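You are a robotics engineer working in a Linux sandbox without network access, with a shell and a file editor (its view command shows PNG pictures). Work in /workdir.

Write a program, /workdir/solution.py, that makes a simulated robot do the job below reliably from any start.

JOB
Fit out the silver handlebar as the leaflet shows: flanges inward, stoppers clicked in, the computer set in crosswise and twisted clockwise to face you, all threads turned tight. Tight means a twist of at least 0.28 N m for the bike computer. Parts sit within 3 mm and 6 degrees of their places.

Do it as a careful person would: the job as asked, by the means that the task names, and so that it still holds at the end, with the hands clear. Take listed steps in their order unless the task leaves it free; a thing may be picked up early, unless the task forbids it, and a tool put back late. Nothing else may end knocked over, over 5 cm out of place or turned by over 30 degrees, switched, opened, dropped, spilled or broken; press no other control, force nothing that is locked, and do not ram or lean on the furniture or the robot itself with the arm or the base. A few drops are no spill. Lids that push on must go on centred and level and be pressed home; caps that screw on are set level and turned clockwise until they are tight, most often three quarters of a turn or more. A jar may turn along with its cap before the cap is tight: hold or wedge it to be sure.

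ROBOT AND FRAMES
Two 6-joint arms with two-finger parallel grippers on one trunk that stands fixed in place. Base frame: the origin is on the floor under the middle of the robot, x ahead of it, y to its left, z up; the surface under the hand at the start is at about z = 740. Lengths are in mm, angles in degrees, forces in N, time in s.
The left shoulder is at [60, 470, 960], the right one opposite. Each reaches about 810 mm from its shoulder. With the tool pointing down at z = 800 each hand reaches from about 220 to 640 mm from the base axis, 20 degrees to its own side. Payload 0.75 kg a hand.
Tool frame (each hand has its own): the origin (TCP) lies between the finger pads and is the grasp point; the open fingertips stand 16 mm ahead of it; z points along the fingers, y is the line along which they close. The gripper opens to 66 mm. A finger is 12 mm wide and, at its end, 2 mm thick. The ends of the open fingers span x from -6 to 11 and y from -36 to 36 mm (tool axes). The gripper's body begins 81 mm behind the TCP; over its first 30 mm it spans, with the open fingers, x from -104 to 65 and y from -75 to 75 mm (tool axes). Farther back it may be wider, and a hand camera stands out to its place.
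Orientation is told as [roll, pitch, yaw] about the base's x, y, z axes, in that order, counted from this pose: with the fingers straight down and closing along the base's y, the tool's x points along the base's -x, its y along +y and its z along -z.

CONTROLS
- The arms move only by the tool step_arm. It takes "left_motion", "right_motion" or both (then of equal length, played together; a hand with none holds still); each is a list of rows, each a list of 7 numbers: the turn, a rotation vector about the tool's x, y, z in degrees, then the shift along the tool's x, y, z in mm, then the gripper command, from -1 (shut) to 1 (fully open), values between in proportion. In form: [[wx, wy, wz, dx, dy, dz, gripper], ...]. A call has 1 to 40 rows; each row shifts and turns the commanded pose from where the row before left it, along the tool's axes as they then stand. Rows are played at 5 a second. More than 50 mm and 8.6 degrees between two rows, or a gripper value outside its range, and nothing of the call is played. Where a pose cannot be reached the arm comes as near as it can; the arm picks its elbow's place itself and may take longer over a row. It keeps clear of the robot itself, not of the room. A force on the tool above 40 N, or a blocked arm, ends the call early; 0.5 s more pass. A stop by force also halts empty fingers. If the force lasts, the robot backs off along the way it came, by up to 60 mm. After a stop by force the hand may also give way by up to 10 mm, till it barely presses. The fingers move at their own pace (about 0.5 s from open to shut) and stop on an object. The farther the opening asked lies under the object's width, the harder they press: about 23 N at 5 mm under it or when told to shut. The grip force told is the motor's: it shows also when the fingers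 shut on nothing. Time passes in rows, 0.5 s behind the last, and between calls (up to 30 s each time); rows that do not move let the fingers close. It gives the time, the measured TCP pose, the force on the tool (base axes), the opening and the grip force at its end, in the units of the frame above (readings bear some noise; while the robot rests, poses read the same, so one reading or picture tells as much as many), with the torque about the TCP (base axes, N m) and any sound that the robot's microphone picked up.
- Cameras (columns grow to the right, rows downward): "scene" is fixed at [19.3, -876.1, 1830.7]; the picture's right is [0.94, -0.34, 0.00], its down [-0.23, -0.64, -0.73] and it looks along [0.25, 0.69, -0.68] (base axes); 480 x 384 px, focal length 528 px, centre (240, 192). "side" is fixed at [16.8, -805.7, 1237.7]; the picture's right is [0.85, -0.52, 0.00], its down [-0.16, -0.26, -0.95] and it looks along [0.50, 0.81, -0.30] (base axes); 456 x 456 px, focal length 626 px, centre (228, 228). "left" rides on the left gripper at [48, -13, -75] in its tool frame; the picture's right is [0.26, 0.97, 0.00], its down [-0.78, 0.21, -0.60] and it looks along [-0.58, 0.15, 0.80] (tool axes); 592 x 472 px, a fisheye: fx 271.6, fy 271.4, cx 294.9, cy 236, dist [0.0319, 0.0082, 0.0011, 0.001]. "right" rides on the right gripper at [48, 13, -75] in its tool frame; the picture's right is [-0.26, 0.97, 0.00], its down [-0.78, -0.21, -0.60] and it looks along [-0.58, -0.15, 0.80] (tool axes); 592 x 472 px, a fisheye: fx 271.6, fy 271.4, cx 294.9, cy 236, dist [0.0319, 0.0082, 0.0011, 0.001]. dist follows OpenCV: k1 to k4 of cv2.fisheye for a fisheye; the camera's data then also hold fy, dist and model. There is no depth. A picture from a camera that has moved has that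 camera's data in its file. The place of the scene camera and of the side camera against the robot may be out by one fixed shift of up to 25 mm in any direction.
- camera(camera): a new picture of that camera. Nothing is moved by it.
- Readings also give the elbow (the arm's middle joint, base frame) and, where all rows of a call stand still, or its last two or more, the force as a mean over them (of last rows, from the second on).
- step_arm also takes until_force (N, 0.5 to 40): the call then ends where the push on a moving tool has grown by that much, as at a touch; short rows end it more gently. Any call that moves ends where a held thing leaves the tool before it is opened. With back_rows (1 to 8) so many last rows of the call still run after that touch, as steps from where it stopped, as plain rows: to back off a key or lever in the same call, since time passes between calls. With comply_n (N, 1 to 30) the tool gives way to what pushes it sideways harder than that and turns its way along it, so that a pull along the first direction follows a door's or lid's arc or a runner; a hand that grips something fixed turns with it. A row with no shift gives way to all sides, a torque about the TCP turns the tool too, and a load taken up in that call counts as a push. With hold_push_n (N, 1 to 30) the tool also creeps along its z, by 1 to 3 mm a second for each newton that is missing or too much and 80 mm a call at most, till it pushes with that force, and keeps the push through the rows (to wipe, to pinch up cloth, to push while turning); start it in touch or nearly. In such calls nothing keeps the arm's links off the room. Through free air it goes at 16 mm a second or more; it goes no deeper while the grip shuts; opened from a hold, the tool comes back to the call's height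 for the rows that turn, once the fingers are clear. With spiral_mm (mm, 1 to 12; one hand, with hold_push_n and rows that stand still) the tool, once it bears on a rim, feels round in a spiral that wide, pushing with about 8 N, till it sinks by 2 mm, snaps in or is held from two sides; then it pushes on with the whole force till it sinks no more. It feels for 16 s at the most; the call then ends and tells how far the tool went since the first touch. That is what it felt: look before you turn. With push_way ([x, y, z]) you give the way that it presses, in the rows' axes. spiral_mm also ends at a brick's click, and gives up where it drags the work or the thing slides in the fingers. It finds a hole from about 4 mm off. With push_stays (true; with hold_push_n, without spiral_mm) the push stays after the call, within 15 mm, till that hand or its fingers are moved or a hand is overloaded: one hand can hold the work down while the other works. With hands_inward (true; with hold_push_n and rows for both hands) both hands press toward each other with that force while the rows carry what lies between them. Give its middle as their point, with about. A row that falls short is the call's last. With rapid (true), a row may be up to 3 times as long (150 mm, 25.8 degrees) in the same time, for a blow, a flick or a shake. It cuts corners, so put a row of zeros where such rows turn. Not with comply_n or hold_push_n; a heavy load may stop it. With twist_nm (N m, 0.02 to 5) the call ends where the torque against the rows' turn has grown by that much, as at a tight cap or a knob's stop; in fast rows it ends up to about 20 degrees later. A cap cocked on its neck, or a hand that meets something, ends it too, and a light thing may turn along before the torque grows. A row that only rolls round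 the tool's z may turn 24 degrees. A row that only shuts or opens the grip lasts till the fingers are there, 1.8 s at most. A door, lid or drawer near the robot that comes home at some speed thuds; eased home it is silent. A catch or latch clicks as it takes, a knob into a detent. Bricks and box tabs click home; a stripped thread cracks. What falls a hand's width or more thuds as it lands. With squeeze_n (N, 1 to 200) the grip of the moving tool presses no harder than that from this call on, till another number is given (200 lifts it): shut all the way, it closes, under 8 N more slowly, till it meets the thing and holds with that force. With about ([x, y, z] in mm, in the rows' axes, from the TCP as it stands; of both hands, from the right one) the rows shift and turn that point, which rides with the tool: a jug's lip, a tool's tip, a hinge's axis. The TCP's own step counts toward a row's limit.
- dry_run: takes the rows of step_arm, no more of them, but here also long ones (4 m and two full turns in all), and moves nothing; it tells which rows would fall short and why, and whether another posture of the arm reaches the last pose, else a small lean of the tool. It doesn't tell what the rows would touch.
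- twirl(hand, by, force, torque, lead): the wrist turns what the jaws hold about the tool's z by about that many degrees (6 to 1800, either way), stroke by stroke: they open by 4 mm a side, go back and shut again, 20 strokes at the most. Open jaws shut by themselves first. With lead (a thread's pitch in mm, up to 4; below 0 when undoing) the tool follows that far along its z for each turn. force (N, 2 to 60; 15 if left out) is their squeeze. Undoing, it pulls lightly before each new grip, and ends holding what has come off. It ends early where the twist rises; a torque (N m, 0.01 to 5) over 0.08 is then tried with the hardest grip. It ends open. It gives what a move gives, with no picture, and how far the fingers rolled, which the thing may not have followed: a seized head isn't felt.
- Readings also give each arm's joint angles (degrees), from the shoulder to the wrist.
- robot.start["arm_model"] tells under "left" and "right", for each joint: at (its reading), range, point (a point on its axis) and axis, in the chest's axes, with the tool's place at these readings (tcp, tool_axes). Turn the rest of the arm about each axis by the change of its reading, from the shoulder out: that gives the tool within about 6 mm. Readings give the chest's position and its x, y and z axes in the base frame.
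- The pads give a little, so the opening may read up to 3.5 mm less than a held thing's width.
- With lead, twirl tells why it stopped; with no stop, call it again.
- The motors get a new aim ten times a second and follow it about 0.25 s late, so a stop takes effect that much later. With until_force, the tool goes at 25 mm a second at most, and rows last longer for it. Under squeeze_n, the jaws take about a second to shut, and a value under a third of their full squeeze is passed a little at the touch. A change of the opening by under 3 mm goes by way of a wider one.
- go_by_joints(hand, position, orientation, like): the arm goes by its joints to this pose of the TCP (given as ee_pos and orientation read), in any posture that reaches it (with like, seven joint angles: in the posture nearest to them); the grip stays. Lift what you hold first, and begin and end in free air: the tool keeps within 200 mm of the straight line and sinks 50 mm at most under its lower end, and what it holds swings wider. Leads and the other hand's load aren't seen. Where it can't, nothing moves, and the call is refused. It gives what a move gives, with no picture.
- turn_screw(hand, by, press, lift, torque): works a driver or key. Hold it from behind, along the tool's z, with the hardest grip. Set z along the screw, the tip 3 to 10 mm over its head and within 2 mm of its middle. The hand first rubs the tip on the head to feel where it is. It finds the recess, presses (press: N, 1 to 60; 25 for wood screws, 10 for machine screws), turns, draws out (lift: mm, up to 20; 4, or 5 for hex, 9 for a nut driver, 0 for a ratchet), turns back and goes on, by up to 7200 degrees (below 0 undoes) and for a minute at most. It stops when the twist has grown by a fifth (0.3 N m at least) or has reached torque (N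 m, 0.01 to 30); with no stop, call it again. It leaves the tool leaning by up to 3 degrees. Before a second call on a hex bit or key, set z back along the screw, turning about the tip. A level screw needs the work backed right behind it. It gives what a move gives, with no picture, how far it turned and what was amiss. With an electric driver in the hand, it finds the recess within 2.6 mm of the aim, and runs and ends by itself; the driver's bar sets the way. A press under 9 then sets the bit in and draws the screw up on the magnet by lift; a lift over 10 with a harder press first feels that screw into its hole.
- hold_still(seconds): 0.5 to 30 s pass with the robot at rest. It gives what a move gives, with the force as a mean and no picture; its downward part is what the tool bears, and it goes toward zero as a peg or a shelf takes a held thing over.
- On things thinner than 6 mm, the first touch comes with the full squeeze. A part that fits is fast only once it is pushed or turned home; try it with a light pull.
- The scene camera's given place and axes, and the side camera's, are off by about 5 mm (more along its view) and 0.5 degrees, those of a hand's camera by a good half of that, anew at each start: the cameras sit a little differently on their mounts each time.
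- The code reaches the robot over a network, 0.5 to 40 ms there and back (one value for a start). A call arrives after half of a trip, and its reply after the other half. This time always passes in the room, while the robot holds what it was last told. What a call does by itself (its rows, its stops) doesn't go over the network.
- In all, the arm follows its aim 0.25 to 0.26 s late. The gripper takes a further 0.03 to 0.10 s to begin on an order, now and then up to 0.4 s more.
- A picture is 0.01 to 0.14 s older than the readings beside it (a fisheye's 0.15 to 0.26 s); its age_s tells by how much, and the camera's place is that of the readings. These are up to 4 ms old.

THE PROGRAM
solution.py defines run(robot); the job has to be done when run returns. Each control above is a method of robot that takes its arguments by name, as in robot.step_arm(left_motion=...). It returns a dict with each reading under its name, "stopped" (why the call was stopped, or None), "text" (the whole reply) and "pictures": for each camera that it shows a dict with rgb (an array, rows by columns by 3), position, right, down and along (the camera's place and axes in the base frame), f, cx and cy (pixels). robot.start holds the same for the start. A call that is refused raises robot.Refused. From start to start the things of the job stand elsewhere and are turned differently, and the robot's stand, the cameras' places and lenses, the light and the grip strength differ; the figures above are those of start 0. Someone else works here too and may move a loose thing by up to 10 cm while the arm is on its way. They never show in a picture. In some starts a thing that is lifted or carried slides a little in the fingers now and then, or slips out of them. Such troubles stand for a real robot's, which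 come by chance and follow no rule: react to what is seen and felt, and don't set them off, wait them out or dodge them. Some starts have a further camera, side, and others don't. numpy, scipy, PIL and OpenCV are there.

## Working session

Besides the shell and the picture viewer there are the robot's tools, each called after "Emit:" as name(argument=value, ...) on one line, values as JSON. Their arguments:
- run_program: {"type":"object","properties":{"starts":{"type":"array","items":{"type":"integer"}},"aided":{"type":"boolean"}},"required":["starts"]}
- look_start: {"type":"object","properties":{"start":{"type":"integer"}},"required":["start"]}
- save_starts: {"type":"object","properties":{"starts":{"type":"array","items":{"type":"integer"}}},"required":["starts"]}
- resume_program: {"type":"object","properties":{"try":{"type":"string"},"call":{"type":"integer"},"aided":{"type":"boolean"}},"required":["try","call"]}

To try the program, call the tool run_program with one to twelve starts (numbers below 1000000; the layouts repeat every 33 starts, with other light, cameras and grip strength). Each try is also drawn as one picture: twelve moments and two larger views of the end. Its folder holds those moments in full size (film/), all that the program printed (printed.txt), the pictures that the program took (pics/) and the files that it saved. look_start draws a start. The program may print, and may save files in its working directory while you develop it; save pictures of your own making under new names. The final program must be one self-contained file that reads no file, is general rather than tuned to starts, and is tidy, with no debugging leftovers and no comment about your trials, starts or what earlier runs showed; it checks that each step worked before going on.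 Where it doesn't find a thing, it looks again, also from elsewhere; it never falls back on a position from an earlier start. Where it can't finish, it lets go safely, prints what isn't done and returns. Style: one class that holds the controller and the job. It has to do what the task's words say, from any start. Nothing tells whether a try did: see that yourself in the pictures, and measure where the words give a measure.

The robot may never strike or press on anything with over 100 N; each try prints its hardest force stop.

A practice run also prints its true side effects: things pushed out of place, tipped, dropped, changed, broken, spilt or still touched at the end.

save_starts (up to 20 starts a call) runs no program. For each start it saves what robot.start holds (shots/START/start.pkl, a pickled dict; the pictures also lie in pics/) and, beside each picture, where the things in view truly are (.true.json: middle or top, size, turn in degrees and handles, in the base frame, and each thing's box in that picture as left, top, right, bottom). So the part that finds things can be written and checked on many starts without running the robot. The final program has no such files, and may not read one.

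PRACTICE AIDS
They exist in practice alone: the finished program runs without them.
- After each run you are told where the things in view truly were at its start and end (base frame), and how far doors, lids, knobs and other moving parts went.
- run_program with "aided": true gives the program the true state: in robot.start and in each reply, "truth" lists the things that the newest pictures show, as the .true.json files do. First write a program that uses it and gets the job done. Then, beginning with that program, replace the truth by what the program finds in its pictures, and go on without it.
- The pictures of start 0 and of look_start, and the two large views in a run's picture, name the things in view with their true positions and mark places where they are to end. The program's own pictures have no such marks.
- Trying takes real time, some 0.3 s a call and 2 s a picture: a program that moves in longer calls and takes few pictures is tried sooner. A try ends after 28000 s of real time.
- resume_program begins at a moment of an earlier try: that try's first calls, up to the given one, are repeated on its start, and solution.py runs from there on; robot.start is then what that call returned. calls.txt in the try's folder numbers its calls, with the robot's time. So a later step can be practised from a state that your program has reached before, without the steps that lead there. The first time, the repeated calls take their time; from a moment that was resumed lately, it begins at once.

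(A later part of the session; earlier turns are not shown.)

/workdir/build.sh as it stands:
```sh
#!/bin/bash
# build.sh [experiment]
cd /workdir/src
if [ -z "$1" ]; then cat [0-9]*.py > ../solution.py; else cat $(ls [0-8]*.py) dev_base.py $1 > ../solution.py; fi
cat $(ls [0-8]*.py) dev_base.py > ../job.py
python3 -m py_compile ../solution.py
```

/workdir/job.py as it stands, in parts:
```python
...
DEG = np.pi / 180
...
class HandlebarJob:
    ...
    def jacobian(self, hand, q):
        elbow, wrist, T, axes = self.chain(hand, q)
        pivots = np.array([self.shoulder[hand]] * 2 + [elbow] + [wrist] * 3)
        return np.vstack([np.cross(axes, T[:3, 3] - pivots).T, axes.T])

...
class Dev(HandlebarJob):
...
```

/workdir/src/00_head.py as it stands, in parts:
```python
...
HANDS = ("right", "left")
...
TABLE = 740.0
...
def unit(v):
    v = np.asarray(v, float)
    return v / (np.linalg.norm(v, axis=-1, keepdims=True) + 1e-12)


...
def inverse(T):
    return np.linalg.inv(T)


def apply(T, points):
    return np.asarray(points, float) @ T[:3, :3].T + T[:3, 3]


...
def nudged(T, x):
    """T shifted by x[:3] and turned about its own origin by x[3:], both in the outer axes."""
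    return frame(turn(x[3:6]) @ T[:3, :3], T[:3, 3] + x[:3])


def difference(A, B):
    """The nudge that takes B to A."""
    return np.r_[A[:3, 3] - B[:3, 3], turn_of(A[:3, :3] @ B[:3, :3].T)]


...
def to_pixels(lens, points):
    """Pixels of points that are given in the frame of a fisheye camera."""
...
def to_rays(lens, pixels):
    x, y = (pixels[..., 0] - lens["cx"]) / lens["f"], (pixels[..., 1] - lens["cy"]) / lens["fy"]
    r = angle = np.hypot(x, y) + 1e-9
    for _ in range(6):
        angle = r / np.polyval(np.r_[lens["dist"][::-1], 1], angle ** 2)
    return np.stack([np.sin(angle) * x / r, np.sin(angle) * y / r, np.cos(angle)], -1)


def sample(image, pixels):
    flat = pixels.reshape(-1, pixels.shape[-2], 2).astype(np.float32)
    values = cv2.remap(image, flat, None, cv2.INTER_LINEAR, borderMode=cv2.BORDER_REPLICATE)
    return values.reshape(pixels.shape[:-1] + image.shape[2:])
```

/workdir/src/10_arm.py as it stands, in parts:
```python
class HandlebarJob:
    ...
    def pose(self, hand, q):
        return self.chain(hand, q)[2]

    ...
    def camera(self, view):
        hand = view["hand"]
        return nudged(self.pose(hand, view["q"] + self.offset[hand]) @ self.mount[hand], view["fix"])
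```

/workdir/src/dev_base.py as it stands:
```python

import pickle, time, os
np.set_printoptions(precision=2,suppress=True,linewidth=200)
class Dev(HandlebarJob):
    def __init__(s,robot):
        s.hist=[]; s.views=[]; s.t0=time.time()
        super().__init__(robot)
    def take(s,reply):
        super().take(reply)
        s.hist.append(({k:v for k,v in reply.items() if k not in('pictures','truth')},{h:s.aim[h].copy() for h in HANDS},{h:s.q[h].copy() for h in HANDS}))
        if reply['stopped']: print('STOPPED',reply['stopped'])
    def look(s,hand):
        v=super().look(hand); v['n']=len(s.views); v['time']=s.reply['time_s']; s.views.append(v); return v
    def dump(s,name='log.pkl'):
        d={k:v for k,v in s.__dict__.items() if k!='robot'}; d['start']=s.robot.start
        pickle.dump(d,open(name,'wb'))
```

```bash
cd /workdir; cat > util.py <<'E'
import os; os.environ.setdefault('OMP_NUM_THREADS','1'); os.environ.setdefault('OPENBLAS_NUM_THREADS','1')
from job import *
import re, glob, json, sys
class FakeRobot:
    def __init__(s,start): s.start=start
def load(run,fresh=True):
    d=pickle.load(open(f'/workdir/runs/{run}/log.pkl','rb'))
    j=Dev(FakeRobot(d['start']))
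    if fresh: j.views=d['views']; j.hist=d['hist']
    else: j.__dict__.update(d)
    return j
def truth(n):
    th={}
    for f in glob.glob(f'/workdir/shots/{n%33}/pics/*.true.json'):
        for t in json.load(open(f))['things']: th[(t['name'],tuple(t['centre']))]=t
    return list(th.values())
def show(ims,cols,name='a',sc=1):
    ims=[cv2.resize(i,None,fx=sc,fy=sc,interpolation=cv2.INTER_AREA if sc<1 else cv2.INTER_CUBIC) if sc!=1 else i for i in ims]
    H=max(i.shape[0] for i in ims); W=max(i.shape[1] for i in ims); rows=(len(ims)+cols-1)//cols
    M=np.zeros((rows*H,cols*W,3),np.uint8)
    for k,i in enumerate(ims): M[k//cols*H:k//cols*H+i.shape[0],k%cols*W:k%cols*W+i.shape[1]]=i if i.ndim==3 else i[...,None]
    cv2.imwrite(f'/workdir/view/{name}.png',M[:,:,::-1])
E
cat > t4.py <<'E'
from util import *
for run in ['006_start0','006_start3','006_start13','006_start41']:
    j=load(run); h='right'; H=j.hist[-84:]
    E=[];TQ=[];S=[];E0=[]
    for k in range(1,len(H),2):
        r,aim,q=H[k]; J=j.jacobian(h,q[h]); J[:3]/=1000
        E.append((aim[h]-q[h])/DEG); TQ.append(J.T@np.r_[r[h+'_force'],r[h+'_wrist_torque']])
        E0.append((aim[h]-H[k-1][2][h])/DEG)
        S.append((q[h]-H[k-2][2][h])/DEG if k>2 else np.zeros(6))
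    E,TQ,S,E0=map(np.array,(E,TQ,S,E0))
    print(run)
    for i in range(6):
        A=np.c_[E[:,i],np.ones(len(E))]; c=np.linalg.lstsq(A,TQ[:,i],rcond=None)[0]
        o=''
        for g in range(3):
            sl=slice(g*14,g*14+14); p=E[sl,i][S[sl,i]>0.3]; n=E[sl,i][S[sl,i]<-0.3]
            o+=' | +%.2f(%.2f) %.2f(%.2f)'%(p.mean(),p.std(),n.mean(),n.std())
        print(i,'K Nm/deg %.3f bias %.2f res %.3f'%(c[0],c[1],np.std(A@c-TQ[:,i])),o,'creep %.2f'%np.mean(np.abs(E0[:,i])-np.abs(E[:,i])))
j=load('006_start3')
show([v['rgb'][::-1,::-1] for v in j.views[0:20:2]+j.views[30:36]],4,sc=0.7)
E
python3 t4.py
```

```text
006_start0
0 K Nm/deg -0.190 bias -0.01 res 0.258  | +0.18(0.06) -0.10(0.16) | +0.28(0.06) -0.19(0.09) | +0.10(0.12) -0.15(0.14) creep 0.02
1 K Nm/deg -0.394 bias -0.14 res 0.549  | +0.08(0.17) -0.91(0.16) | +-0.15(0.17) -1.22(0.15) | +-0.32(0.22) -1.91(0.11) creep 0.02
2 K Nm/deg -1.409 bias 0.57 res 0.802  | +0.59(0.21) -0.19(0.20) | +0.52(0.20) -0.07(0.25) | +0.97(0.42) 0.57(0.23) creep 0.04
3 K Nm/deg 0.033 bias -0.04 res 0.123  | +0.45(0.30) 0.28(0.27) | +1.02(0.15) 0.66(0.17) | +1.23(0.11) 1.10(0.17) creep 0.01
4 K Nm/deg 0.183 bias 0.05 res 0.702  | +-0.26(0.11) -0.24(0.20) | +-0.26(0.24) -0.22(0.14) | +-0.57(0.14) -0.96(0.16) creep 0.01
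5 K Nm/deg -0.066 bias -0.02 res 0.035  | +-0.01(0.30) -0.34(0.17) | +-0.01(0.23) -0.64(0.18) | +-0.38(0.17) -0.69(0.18) creep 0.03
006_start3
0 K Nm/deg -0.084 bias -0.09 res 0.366  | +0.07(0.06) -0.34(0.05) | +0.08(0.11) -0.33(0.10) | +-0.06(0.05) -0.36(0.10) creep 0.01
1 K Nm/deg -0.290 bias -0.05 res 0.496  | +0.38(0.21) -0.97(0.18) | +-0.09(0.13) -1.02(0.08) | +-0.37(0.10) -2.01(0.11) creep 0.01
2 K Nm/deg -1.488 bias 0.46 res 0.799  | +0.40(0.21) -0.34(0.14) | +0.36(0.14) -0.22(0.08) | +1.02(0.08) 0.32(0.26) creep 0.05
3 K Nm/deg -0.055 bias 0.02 res 0.126  | +0.61(0.20) 0.37(0.26) | +1.09(0.13) 0.87(0.13) | +1.48(0.14) 1.15(0.28) creep 0.00
4 K Nm/deg -0.045 bias -0.02 res 0.718  | +-0.03(0.17) -0.32(0.07) | +-0.17(0.21) -0.42(0.15) | +-0.63(0.11) -0.74(0.19) creep -0.01
5 K Nm/deg -0.105 bias -0.05 res 0.042  | +0.03(0.16) -0.60(0.10) | +-0.10(0.18) -0.69(0.20) | +-0.34(0.16) -0.90(0.17) creep 0.03
006_start13
0 K Nm/deg -0.163 bias -0.03 res 0.276  | +0.29(0.09) -0.09(0.11) | +0.20(0.12) -0.07(0.20) | +0.07(0.18) -0.23(0.10) creep 0.01
1 K Nm/deg -0.439 bias -0.00 res 0.509  | +0.23(0.17) -0.87(0.14) | +0.22(0.17) -0.80(0.22) | +-0.16(0.38) -1.77(0.21) creep 0.03
2 K Nm/deg -1.029 bias 0.27 res 0.896  | +0.06(0.13) -0.64(0.15) | +0.44(0.15) -0.21(0.18) | +0.59(0.33) 0.32(0.48) creep 0.05
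3 K Nm/deg -0.020 bias -0.02 res 0.120  | +-0.73(0.25) -1.06(0.25) | +-0.13(0.07) -0.47(0.16) | +-0.07(0.25) -0.26(0.27) creep -0.01
4 K Nm/deg -0.309 bias -0.06 res 0.688  | +0.01(0.08) -0.06(0.11) | +-0.22(0.20) -0.22(0.35) | +-0.46(0.37) -0.82(0.20) creep 0.02
5 K Nm/deg -0.050 bias 0.01 res 0.038  | +0.63(0.18) 0.10(0.20) | +0.31(0.12) -0.14(0.15) | +-0.12(0.23) -0.34(0.23) creep 0.03
006_start41
0 K Nm/deg -0.289 bias 0.02 res 0.273  | +0.35(0.10) 0.04(0.10) | +0.23(0.05) -0.11(0.15) | +0.14(0.11) -0.15(0.14) creep 0.01
1 K Nm/deg -0.418 bias -0.04 res 0.488  | +0.27(0.05) -0.83(0.19) | +0.37(0.22) -0.77(0.03) | +-0.13(0.29) -1.59(0.19) creep 0.02
2 K Nm/deg -0.840 bias 0.09 res 0.825  | +0.07(0.22) -0.69(0.25) | +0.49(0.11) -0.30(0.21) | +0.78(0.47) 0.06(0.34) creep 0.04
3 K Nm/deg -0.076 bias -0.06 res 0.111  | +-0.74(0.26) -0.98(0.19) | +-0.03(0.05) -0.40(0.10) | +-0.11(0.17) -0.31(0.15) creep 0.01
4 K Nm/deg -0.171 bias -0.03 res 0.625  | +0.17(0.14) -0.08(0.20) | +-0.08(0.17) -0.27(0.25) | +-0.53(0.36) -0.52(0.31) creep 0.01
5 K Nm/deg -0.066 bias -0.01 res 0.040  | +0.60(0.22) 0.07(0.10) | +0.28(0.25) -0.21(0.30) | +0.06(0.19) -0.43(0.12) creep 0.02
```

View /workdir/view/a.png

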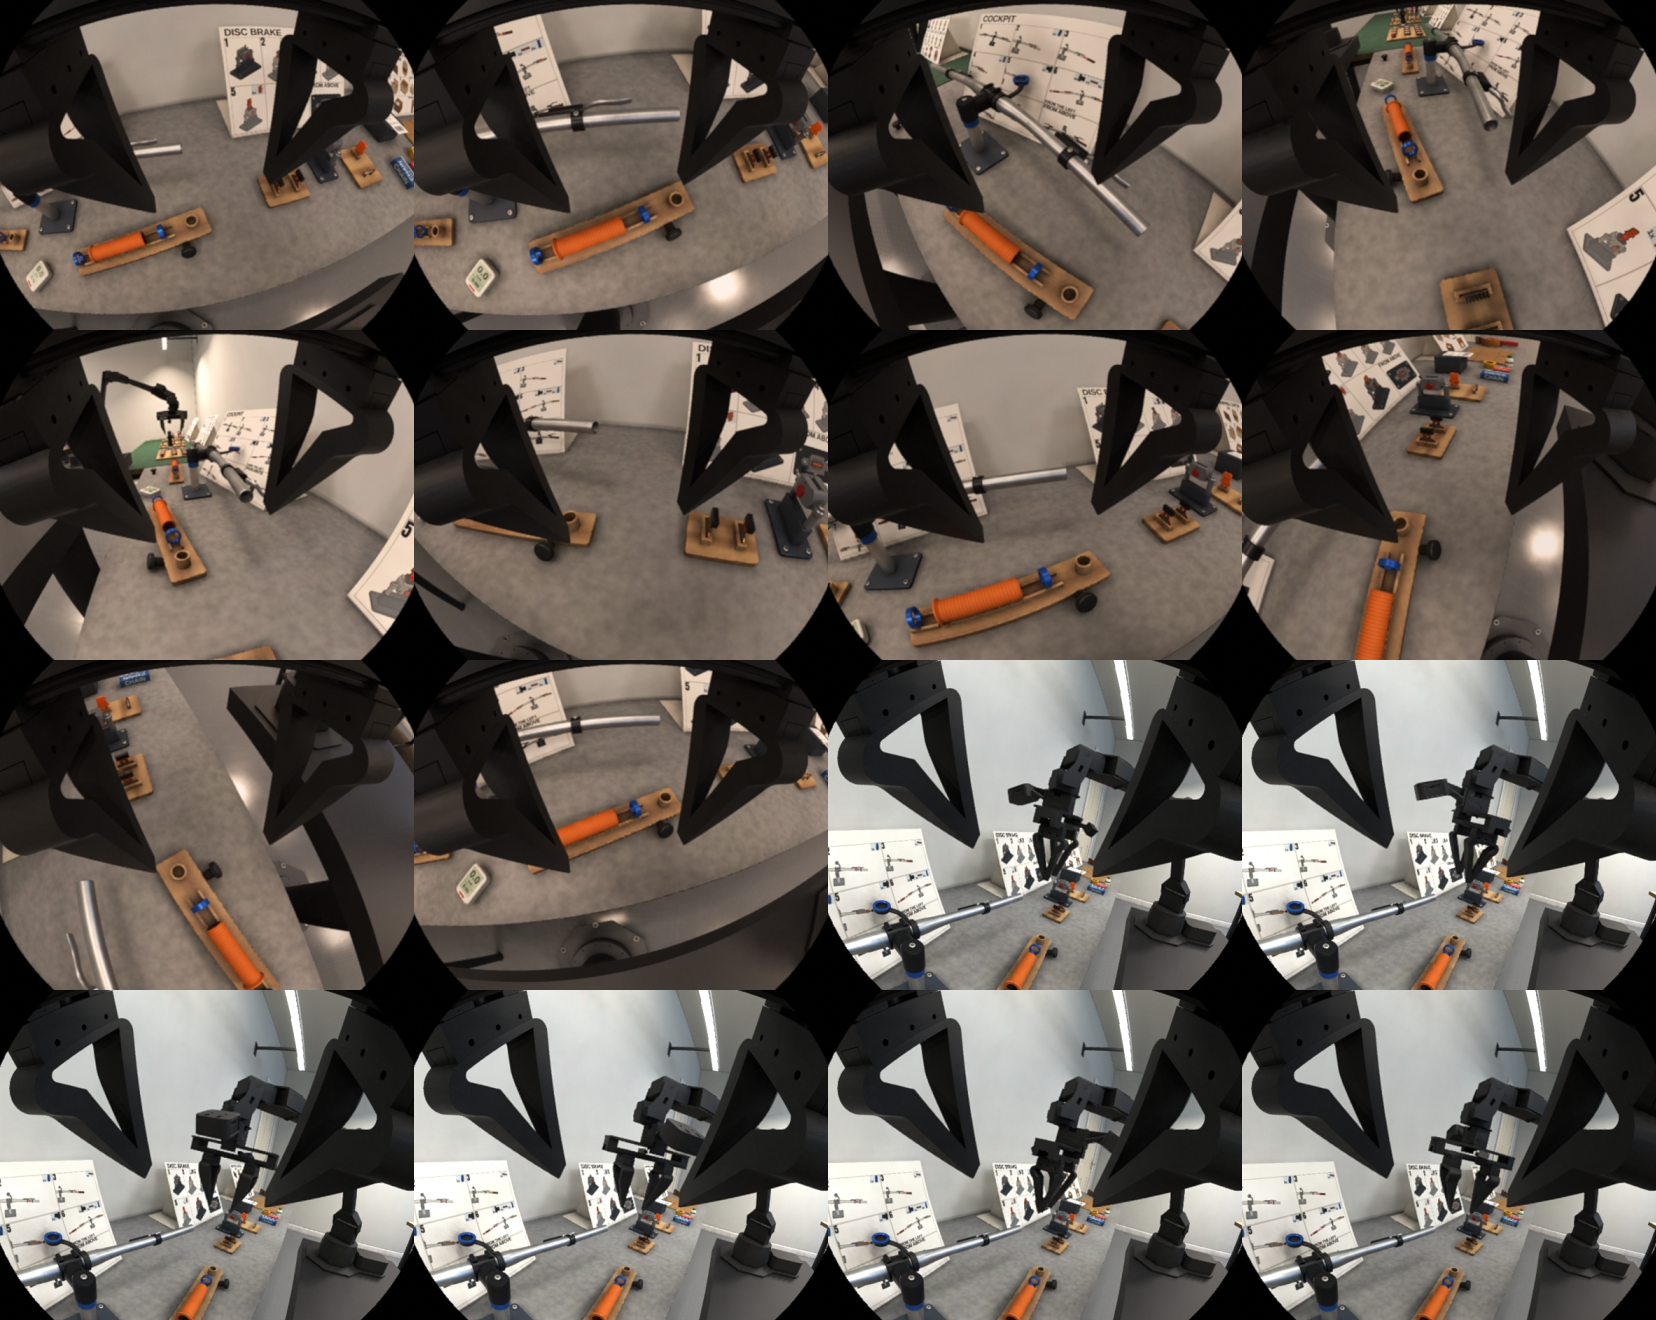

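```bash
cd /workdir/src; cat > 20_calib.py <<'E'
    # ------------------------------------------------------------------ self-calibration

    def features(self, view):
        grey = cv2.cvtColor(view["rgb"], cv2.COLOR_RGB2GRAY)
        usable = cv2.erode(self.unhidden(view), np.ones((13, 13), np.uint8))
        keys, words = cv2.SIFT_create(1500, contrastThreshold=0.008).detectAndCompute(grey, usable)
        pixels = np.array([k.pt for k in keys]) - 0.25
        colour = sample(cv2.blur(view["rgb"], (9, 9)), pixels[None])[0] + 1.0
        tint = np.log(colour[:, :2] / colour[:, 1:])
        plain = np.linalg.norm(tint - np.median(tint, axis=0), axis=1) < 0.05
        return to_rays(view["lens"], pixels), np.sqrt(words / words.sum(1, keepdims=True)), plain

    @staticmethod
    def matches(features, cameras, gate):
        """Features seen in two pictures: the pictures' numbers, both rays, and whether they are grey."""
        found = []
        for i, (rays_i, words_i, plain) in enumerate(features):
            for j, (rays_j, words_j, _) in enumerate(features[:i]):
                base = cameras[j][:3, 3] - cameras[i][:3, 3]
                if np.linalg.norm(base) > 380:
                    continue
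                across = unit(np.cross(rays_i @ cameras[i][:3, :3].T, base)) @ cameras[j][:3, :3]
                alike = words_i @ words_j.T
                alike[np.abs(across.astype(np.float32) @ rays_j.T.astype(np.float32)) > gate] = 0
                own, best = np.arange(len(alike)), alike.argmax(1)
                mutual, first = alike.argmax(0)[best] == own, 1 - alike[own, best]
                alike[own, best] = 0
                good = mutual & (first < 0.55 * (1 - alike.max(1))) & (first < 0.08)
                found += [(i, j, rays_i[k], rays_j[best[k]], plain[k]) for k in own[good]]
        return [np.array(column) for column in zip(*found)]

    @staticmethod
    def match_errors(A, B, rays_a, rays_b):
        """Per match, in radians: how far the rays miss each other and the table; and where they meet."""
        a, b = np.einsum("nij,nj->ni", A[:, :3, :3], rays_a), np.einsum("nij,nj->ni", B[:, :3, :3], rays_b)
        base = B[:, :3, 3] - A[:, :3, 3]
        across_a, across_b = np.cross(a, base), np.cross(b, base)
        miss = (across_a * b).sum(1) / np.sqrt((across_a ** 2).sum(1) + (across_b ** 2).sum(1))
        normal = np.cross(a, b)
        meet = A[:, :3, 3] + a * (-(across_b * normal).sum(1) / (normal ** 2).sum(1))[:, None]
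        on_table = A[:, :3, 3] + a * ((TABLE - A[:, 2, 3]) / np.minimum(a[:, 2], -0.05))[:, None]
        height = (np.cross(unit(on_table - B[:, :3, 3]), b) * unit(across_a)).sum(1) / 1.5
        return np.stack([miss, height], 1), meet

    def calibrate(self, views):
        """Finds the joints' zero errors and the cameras' seats from what overlapping pictures share."""
        count = len(views)
        seats = dict(self.mount)
        spread = np.r_[np.tile(np.r_[np.array([1, .6, .6, 2.5, 2.5, 2.5]) * DEG, self.SEAT_SPREAD], 2),
                       np.tile(self.VIEW_SPREAD, count)]

        def cameras(x):
            for k, hand in enumerate(HANDS):
                self.offset[hand] = x[12 * k:12 * k + 6]
                self.mount[hand] = nudged(seats[hand], x[12 * k + 6:12 * k + 12])
            for view, fix in zip(views, x[24:].reshape(-1, 6)):
                view["fix"] = fix
            return np.array([self.camera(view) for view in views])

        def adjust(x, found, on_table, scales):
            a, b, rays_a, rays_b = found[:4]
            columns = np.concatenate([6 * a[:, None] + np.arange(6), 6 * b[:, None] + np.arange(6)], 1)
            tiny = np.diag([1e-3] * 3 + [1e-6] * 3)
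            for scale in scales:
                C = cameras(x)
                chain = np.c_[np.zeros((6 * count, 24)), np.eye(6 * count)]
                for k in range(24):
                    moved = cameras(x + 1e-5 * np.eye(len(x))[k])
                    chain[:, k] = np.concatenate([difference(m, c) for m, c in zip(moved, C)]) / 1e-5
                errors = self.match_errors(C[a], C[b], rays_a, rays_b)[0]
                J = np.zeros((len(a), 2, 12))
                for k, step in enumerate(tiny):
                    moved = np.array([nudged(c, step) for c in C])
                    J[..., k] = (self.match_errors(moved[a], C[b], rays_a, rays_b)[0] - errors) / step[k]
                    J[..., 6 + k] = (self.match_errors(C[a], moved[b], rays_a, rays_b)[0] - errors) / step[k]
                weight = np.c_[np.ones(len(a)), on_table] / (1 + (errors / scale) ** 2) ** 2 / (1.5 * scale) ** 2
                weight[:, 1] *= np.abs(errors[:, 0]) < 2 * scale
                H, g = np.zeros((6 * count, 6 * count)), np.zeros(6 * count)
                np.add.at(H, (columns[:, :, None], columns[:, None, :]), np.einsum("nri,nr,nrj->nij", J, weight, J))
                np.add.at(g, columns, np.einsum("nri,nr->ni", J, weight * errors))
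                x = x - np.linalg.solve(chain.T @ H @ chain + np.diag(spread ** -2), chain.T @ g + x / spread ** 2)
            C = cameras(x)
            return (x,) + self.match_errors(C[a], C[b], rays_a, rays_b)

        features = [self.features(view) for view in views]
        x = np.zeros(len(spread))
        found = self.matches(features, cameras(x), 0.2)
        x, errors, meet = adjust(x, found, np.zeros(len(found[0])), np.geomspace(0.1, 0.002, 10))
        found = self.matches(features, cameras(x), 0.012)
        x, errors, meet = adjust(x, found, np.zeros(len(found[0])), [0.003, 0.002])
        on_table = (found[4] & (np.abs(meet - [470, 0, TABLE]) < [210, 520, 20]).all(1) & (np.abs(errors[:, 0]) < 0.003))
        x, errors, meet = adjust(x, found, on_table, [0.03, 0.015, 0.008, 0.004, 0.002, 0.0015, 0.0015, 0.0015])
        return int((np.abs(errors[on_table]) < 0.003).all(1).sum())

E
cat > 15_tmp.py <<'E'
    SEAT_SPREAD = np.r_[4, 4, 5, np.full(3, 0.3 * DEG)]
    VIEW_SPREAD = np.r_[np.full(3, 0.4), np.full(3, 0.06 * DEG)]
    def unhidden(self, view):
        g=cv2.GaussianBlur(view['rgb'],(0,0),1.5).max(2)
        return (g>0.55*np.median(g[g>20])).astype(np.uint8)
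E
../build.sh e1.py; cd ..; cat > t5.py <<'E'
from util import *
for run in sys.argv[1:]:
  for sel in (list(range(20)),list(range(20))+[28,29,30,32],list(range(0,4))+list(range(6,8))+list(range(10,18))):
    j=load(run); m0=dict(j.mount); V=[j.views[k] for k in sel]; t=time.time()
    n=j.calibrate(V)
    print(run,len(V),'table matches',n,'t %.1f'%(time.time()-t),'fix rms',np.std([v['fix'] for v in V],0)/[1,1,1,DEG,DEG,DEG])
    for h in HANDS: print('   ',h,j.offset[h]/DEG,difference(j.mount[h],m0[h])/[1,1,1,DEG,DEG,DEG], 'tcp',j.pose(h,j.views[6+HANDS.index(h)]['q']+j.offset[h])[:3,3])
    if len(V)==20: pickle.dump((j.offset,j.mount,[v['fix'] for v in V]),open(f'cal_{run}.pkl','wb'))
E
python3 t5.py 006_start0 006_start3 006_start13 > /tmp/a & python3 t5.py 006_start24 006_start41 006_start55 > /tmp/b; wait; cat /tmp/a /tmp/b
```

```text
006_start0 20 table matches 2054 t 11.0 fix rms [0.11 0.1  0.12 0.02 0.02 0.03]
    right [-0.37 -0.13  0.25  1.21  1.1   1.83] [-1.75  2.66  0.16 -0.04  0.28  0.01] tcp [ 426.31 -396.84  946.84]
    left [ 0.56 -0.06  0.05 -1.34  1.58  0.5 ] [ 5.62  1.32 -2.27 -0.17  0.1  -0.01] tcp [426.1  399.68 949.02]
006_start0 24 table matches 2431 t 12.4 fix rms [0.13 0.12 0.12 0.03 0.02 0.03]
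    right [-0.37 -0.13  0.21  1.2   1.13  1.83] [-1.85  2.65  0.31 -0.03  0.29  0.01] tcp [ 426.42 -396.83  947.05]
    left [ 0.57 -0.1   0.08 -1.36  1.57  0.48] [ 5.65  1.34 -2.09 -0.16  0.09 -0.01] tcp [426.01 399.7  949.08]
006_start0 14 table matches 1030 t 6.6 fix rms [0.05 0.1  0.07 0.02 0.02 0.02]
    right [-0.32 -0.09  0.18  1.21  1.07  1.8 ] [-1.73  2.75  0.68 -0.02  0.24  0.01] tcp [ 426.7  -396.39  946.93]
    left [ 0.57 -0.07  0.06 -1.34  1.59  0.48] [ 5.51  1.33 -1.97 -0.17  0.09 -0.01] tcp [426.08 399.77 949.05]
006_start3 20 table matches 1726 t 10.2 fix rms [0.16 0.1  0.17 0.02 0.03 0.03]
    right [ 0.66  0.09 -0.56  1.56 -1.78 -3.71] [ 3.62  2.94 -3.39 -0.14 -0.21 -0.06] tcp [ 439.35 -387.69  949.77]
    left [ 0.74 -0.04  0.51  1.39  2.2  -2.07] [ 1.93 -1.09  0.01 -0.07 -0.37 -0.03] tcp [422.64 411.16 943.72]
006_start3 24 table matches 1961 t 11.7 fix rms [0.15 0.15 0.18 0.03 0.03 0.03]
    right [ 0.59  0.17 -0.59  1.58 -1.75 -3.72] [ 3.64  2.96 -3.88 -0.14 -0.2  -0.06] tcp [ 439.48 -388.09  949.35]
    left [ 0.73 -0.08  0.42  1.4   2.24 -2.01] [ 1.8  -1.07  0.98 -0.08 -0.4  -0.03] tcp [422.98 411.06 944.39]
006_start3 14 table matches 968 t 6.8 fix rms [0.15 0.1  0.13 0.01 0.02 0.03]
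    right [ 0.69  0.02 -0.49  1.58 -1.79 -3.7 ] [ 3.59  3.01 -2.69 -0.1  -0.23 -0.06] tcp [ 439.02 -387.44  949.93]
    left [ 0.7  -0.02  0.5   1.42  2.21 -2.08] [ 1.92 -1.04 -0.24 -0.06 -0.34 -0.03] tcp [422.61 411.02 943.59]
006_start13 20 table matches 1419 t 10.2 fix rms [0.13 0.13 0.17 0.03 0.03 0.03]
    right [ 0.16  0.39  0.03 -0.71  0.15 -0.71] [ 4.56 -0.29 -7.35  0.23 -0.34 -0.  ] tcp [ 428.27 -397.61  943.4 ]
    left [ 1.27  0.1  -0.09 -3.55  0.76  0.5 ] [-2.42  0.27 -1.08 -0.08 -0.58  0.01] tcp [426.21 395.36 944.67]
006_start13 24 table matches 1569 t 11.5 fix rms [0.14 0.17 0.18 0.04 0.03 0.03]
    right [ 0.23  0.36  0.06 -0.74  0.1  -0.68] [ 4.69 -0.26 -7.62  0.24 -0.35 -0.  ] tcp [ 428.23 -397.25  943.44]
    left [ 1.23  0.17 -0.04 -3.52  0.72  0.44] [-2.71  0.4  -1.53 -0.06 -0.53  0.01] tcp [426.06 395.25 943.93]
006_start13 14 table matches 736 t 6.3 fix rms [0.13 0.11 0.16 0.02 0.03 0.02]
    right [ 0.13  0.42 -0.02 -0.72  0.15 -0.79] [ 4.59 -0.52 -7.55  0.21 -0.35 -0.  ] tcp [ 428.54 -397.81  943.44]
    left [ 1.28  0.04 -0.08 -3.49  0.75  0.5 ] [-2.1   0.32 -1.48 -0.08 -0.56  0.01] tcp [426.32 395.66 944.99]
006_start24 20 table matches 2340 t 11.3 fix rms [0.14 0.12 0.14 0.02 0.02 0.02]
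    right [-1.27 -0.15  0.33  1.89  0.4  -1.26] [-1.82 -1.15 -0.67  0.22  0.05 -0.02] tcp [ 428.11 -399.65  945.41]
    left [ 0.25 -0.17  0.35 -2.87 -2.62 -4.05] [ 3.45  2.68  1.6   0.25 -0.08 -0.08] tcp [435.67 388.81 946.59]
006_start24 24 table matches 2510 t 12.8 fix rms [0.14 0.12 0.14 0.03 0.02 0.03]
    right [-1.3  -0.15  0.32  1.9   0.43 -1.25] [-2.05 -1.18 -0.32  0.21  0.07 -0.02] tcp [ 428.12 -399.85  945.47]
    left [ 0.25 -0.23  0.38 -2.87 -2.66 -4.05] [ 3.31  2.67  1.67  0.26 -0.06 -0.08] tcp [435.66 388.82 946.89]
006_start24 14 table matches 1280 t 6.5 fix rms [0.12 0.11 0.11 0.02 0.01 0.02]
    right [-1.26 -0.16  0.34  1.87  0.37 -1.24] [-1.87 -1.31 -0.5   0.2   0.04 -0.01] tcp [ 428.18 -399.68  945.4 ]
    left [ 0.3  -0.05  0.24 -2.85 -2.61 -3.97] [ 3.52  2.8   1.18  0.25 -0.08 -0.07] tcp [436.28 389.06 946.39]
006_start41 20 table matches 1955 t 10.6 fix rms [0.15 0.16 0.15 0.03 0.03 0.03]
    right [ 0.24 -0.03 -0.11 -0.4  -2.29  1.88] [-1.6  -2.85 -2.61 -0.06  0.2   0.04] tcp [ 438.24 -394.69  946.27]
    left [ 0.94 -0.01 -0.12 -2.26 -1.57  2.05] [3.04 1.01 2.21 0.14 0.06 0.02] tcp [435.85 397.44 946.62]
006_start41 24 table matches 2115 t 12.2 fix rms [0.17 0.18 0.15 0.04 0.03 0.03]
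    right [ 0.25 -0.01 -0.16 -0.4  -2.26  1.92] [-1.7  -2.82 -2.43 -0.05  0.21  0.04] tcp [ 438.39 -394.67  946.43]
    left [ 0.96 -0.08 -0.09 -2.28 -1.6   2.07] [2.78 1.03 2.75 0.15 0.07 0.02] tcp [435.81 397.52 946.94]
006_start41 14 table matches 1129 t 6.7 fix rms [0.11 0.11 0.09 0.02 0.02 0.03]
    right [ 0.35 -0.17  0.05 -0.43 -2.38  2.04] [-1.7  -2.12 -2.08  0.05  0.17  0.04] tcp [ 437.64 -394.18  946.43]
    left [ 0.88 -0.05 -0.12 -2.24 -1.55  2.03] [2.95 1.02 2.6  0.16 0.04 0.02] tcp [435.69 397.09 946.82]
006_start55 20 table matches 1394 t 9.9 fix rms [0.16 0.12 0.14 0.02 0.02 0.02]
    right [ 0.49  0.14  0.01 -1.75 -0.82 -0.13] [ 1.49 -0.5  -4.48  0.07 -0.01  0.  ] tcp [ 432.51 -399.91  944.04]
    left [ 0.17 -0.01 -0.12 -0.75 -0.65 -0.84] [-0.06  1.11 -0.65 -0.08  0.1  -0.02] tcp [432.33 394.88 948.99]
006_start55 24 table matches 1545 t 11.6 fix rms [0.11 0.09 0.1  0.02 0.01 0.02]
    right [ 0.48  0.13 -0.04 -1.76 -0.81 -0.1 ] [ 1.42 -0.27 -4.33  0.11 -0.01  0.  ] tcp [ 432.73 -400.02  944.31]
    left [ 0.2  -0.03 -0.14 -0.76 -0.64 -0.88] [ 0.09  0.62 -0.46 -0.14  0.07 -0.02] tcp [432.43 395.02 949.23]
006_start55 14 table matches 830 t 5.6 fix rms [0.07 0.06 0.06 0.01 0.01 0.02]
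    right [ 0.53  0.15  0.02 -1.75 -0.86 -0.03] [ 1.51 -0.03 -4.35  0.13 -0.01  0.  ] tcp [ 432.51 -399.67  943.9 ]
    left [ 0.14 -0.02 -0.13 -0.77 -0.62 -0.95] [ 0.34  0.27 -0.01 -0.2  -0.01 -0.02] tcp [432.25 394.62 949.13]
```

```bash
cd /workdir; cat >> util.py <<'E'
def loadcal(run):
    j=load(run); j.offset,j.mount,fx=pickle.load(open(f'/workdir/cal_{run}.pkl','rb'))
    for v,f in zip(j.views,fx): v['fix']=f
    return j
def bright(im,g=0.55): return (255*(im/255.)**g).astype(np.uint8)
E
cat > t6.py <<'E'
from util import *
j=loadcal('006_start24')
ims=[]
for k in (20,24,28,21,25,29):
    im=bright(j.views[k]['rgb']).copy()
    for x in range(0,592,50): cv2.line(im,(x,0),(x,6),(255,0,0),1); cv2.putText(im,str(x),(x,16),0,0.35,(255,0,0),1)
    for x in range(0,472,50): cv2.line(im,(0,x),(6,x),(255,0,0),1); cv2.putText(im,str(x),(7,x+4),0,0.35,(255,0,0),1)
    ims.append(im)
show(ims,3)
# visual hull of the right hand seen by the left camera
g=np.stack(np.meshgrid(np.arange(-130,100,2.),np.arange(-100,100,2.),np.arange(-230,30,2.),indexing='ij'),-1)
vote=np.zeros(g.shape[:3]); n=0
for run in ['006_start0','006_start3','006_start13','006_start24','006_start41','006_start55']:
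    j=loadcal(run)
    for v in j.views[30:37]:
        r=[x for x in j.hist if x[0]['time_s']==v['time']][0]
        T=j.pose('right',r[2]['right']+j.offset['right'])
        px=to_pixels(v['lens'],apply(inverse(j.camera(v))@T,g.reshape(-1,3))).round().astype(int)
        gray=v['rgb'].max(2); dark=gray<0.5*np.percentile(gray,75)
        vote+=dark[px[:,1].clip(0,471),px[:,0].clip(0,591)].reshape(vote.shape); n+=1
H=vote>=n-4
for k in range(H.shape[2]-1,0,-4):
    if H[:,:,k].any():
        P=g[:,:,k][H[:,:,k]]; c=P[np.abs(P[:,0])<30]; far=P[P[:,0]<-45]; nr=P[P[:,0]>35]
        f=lambda Q:(Q[:,0].min(),Q[:,0].max(),Q[:,1].min(),Q[:,1].max()) if len(Q) else ()
        print(int(P[0,2]),'all',*map(int,f(P)),'| -x',*map(int,f(far)),'| +x',*map(int,f(nr)))
show([(H.sum(1).T*6).clip(0,255).astype(np.uint8),(H.sum(0).T*6).clip(0,255).astype(np.uint8),(H.sum(2).T*6).clip(0,255).astype(np.uint8)],3,'b',3)
E
python3 t6.py
```

```text
12 all 0 8 -24 22 | -x | +x
4 all -4 12 -26 26 | -x | +x
-4 all -8 14 -30 30 | -x | +x
-12 all -14 16 -34 34 | -x | +x
-20 all -18 20 -38 38 | -x | +x
-28 all -18 20 -42 42 | -x | +x
-36 all -22 22 -44 44 | -x | +x
-44 all -24 32 -46 46 | -x | +x
-52 all -26 30 -46 48 | -x | +x
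-60 all -22 24 -50 50 | -x | +x
-68 all -22 24 -50 50 | -x | +x
-76 all -30 58 -76 76 | -x | +x 36 58 -40 42
-84 all -20 62 -76 76 | -x | +x 36 62 2 26
-92 all -38 20 -76 76 | -x | +x
-100 all -104 14 -30 26 | -x -104 -90 -22 20 | +x
-108 all -108 14 -28 26 | -x -108 -74 -28 26 | +x
-116 all -112 14 -34 32 | -x -112 -46 -34 32 | +x
-124 all -100 14 -34 32 | -x -100 -46 -34 32 | +x
-132 all -80 16 -24 22 | -x -80 -46 -24 20 | +x
-140 all -20 16 -16 18 | -x | +x
-148 all -20 16 -16 16 | -x | +x
-156 all -20 16 -16 16 | -x | +x
-164 all -32 20 -20 20 | -x | +x
-172 all -26 38 -26 24 | -x | +x 36 38 2 6
-180 all -24 30 -24 24 | -x | +x
-188 all -22 28 -22 22 | -x | +x
-196 all -22 28 -22 22 | -x | +x
-204 all -18 24 -18 18 | -x | +x
-212 all -14 20 -14 14 | -x | +x
-220 all -4 6 -4 4 | -x | +x
```

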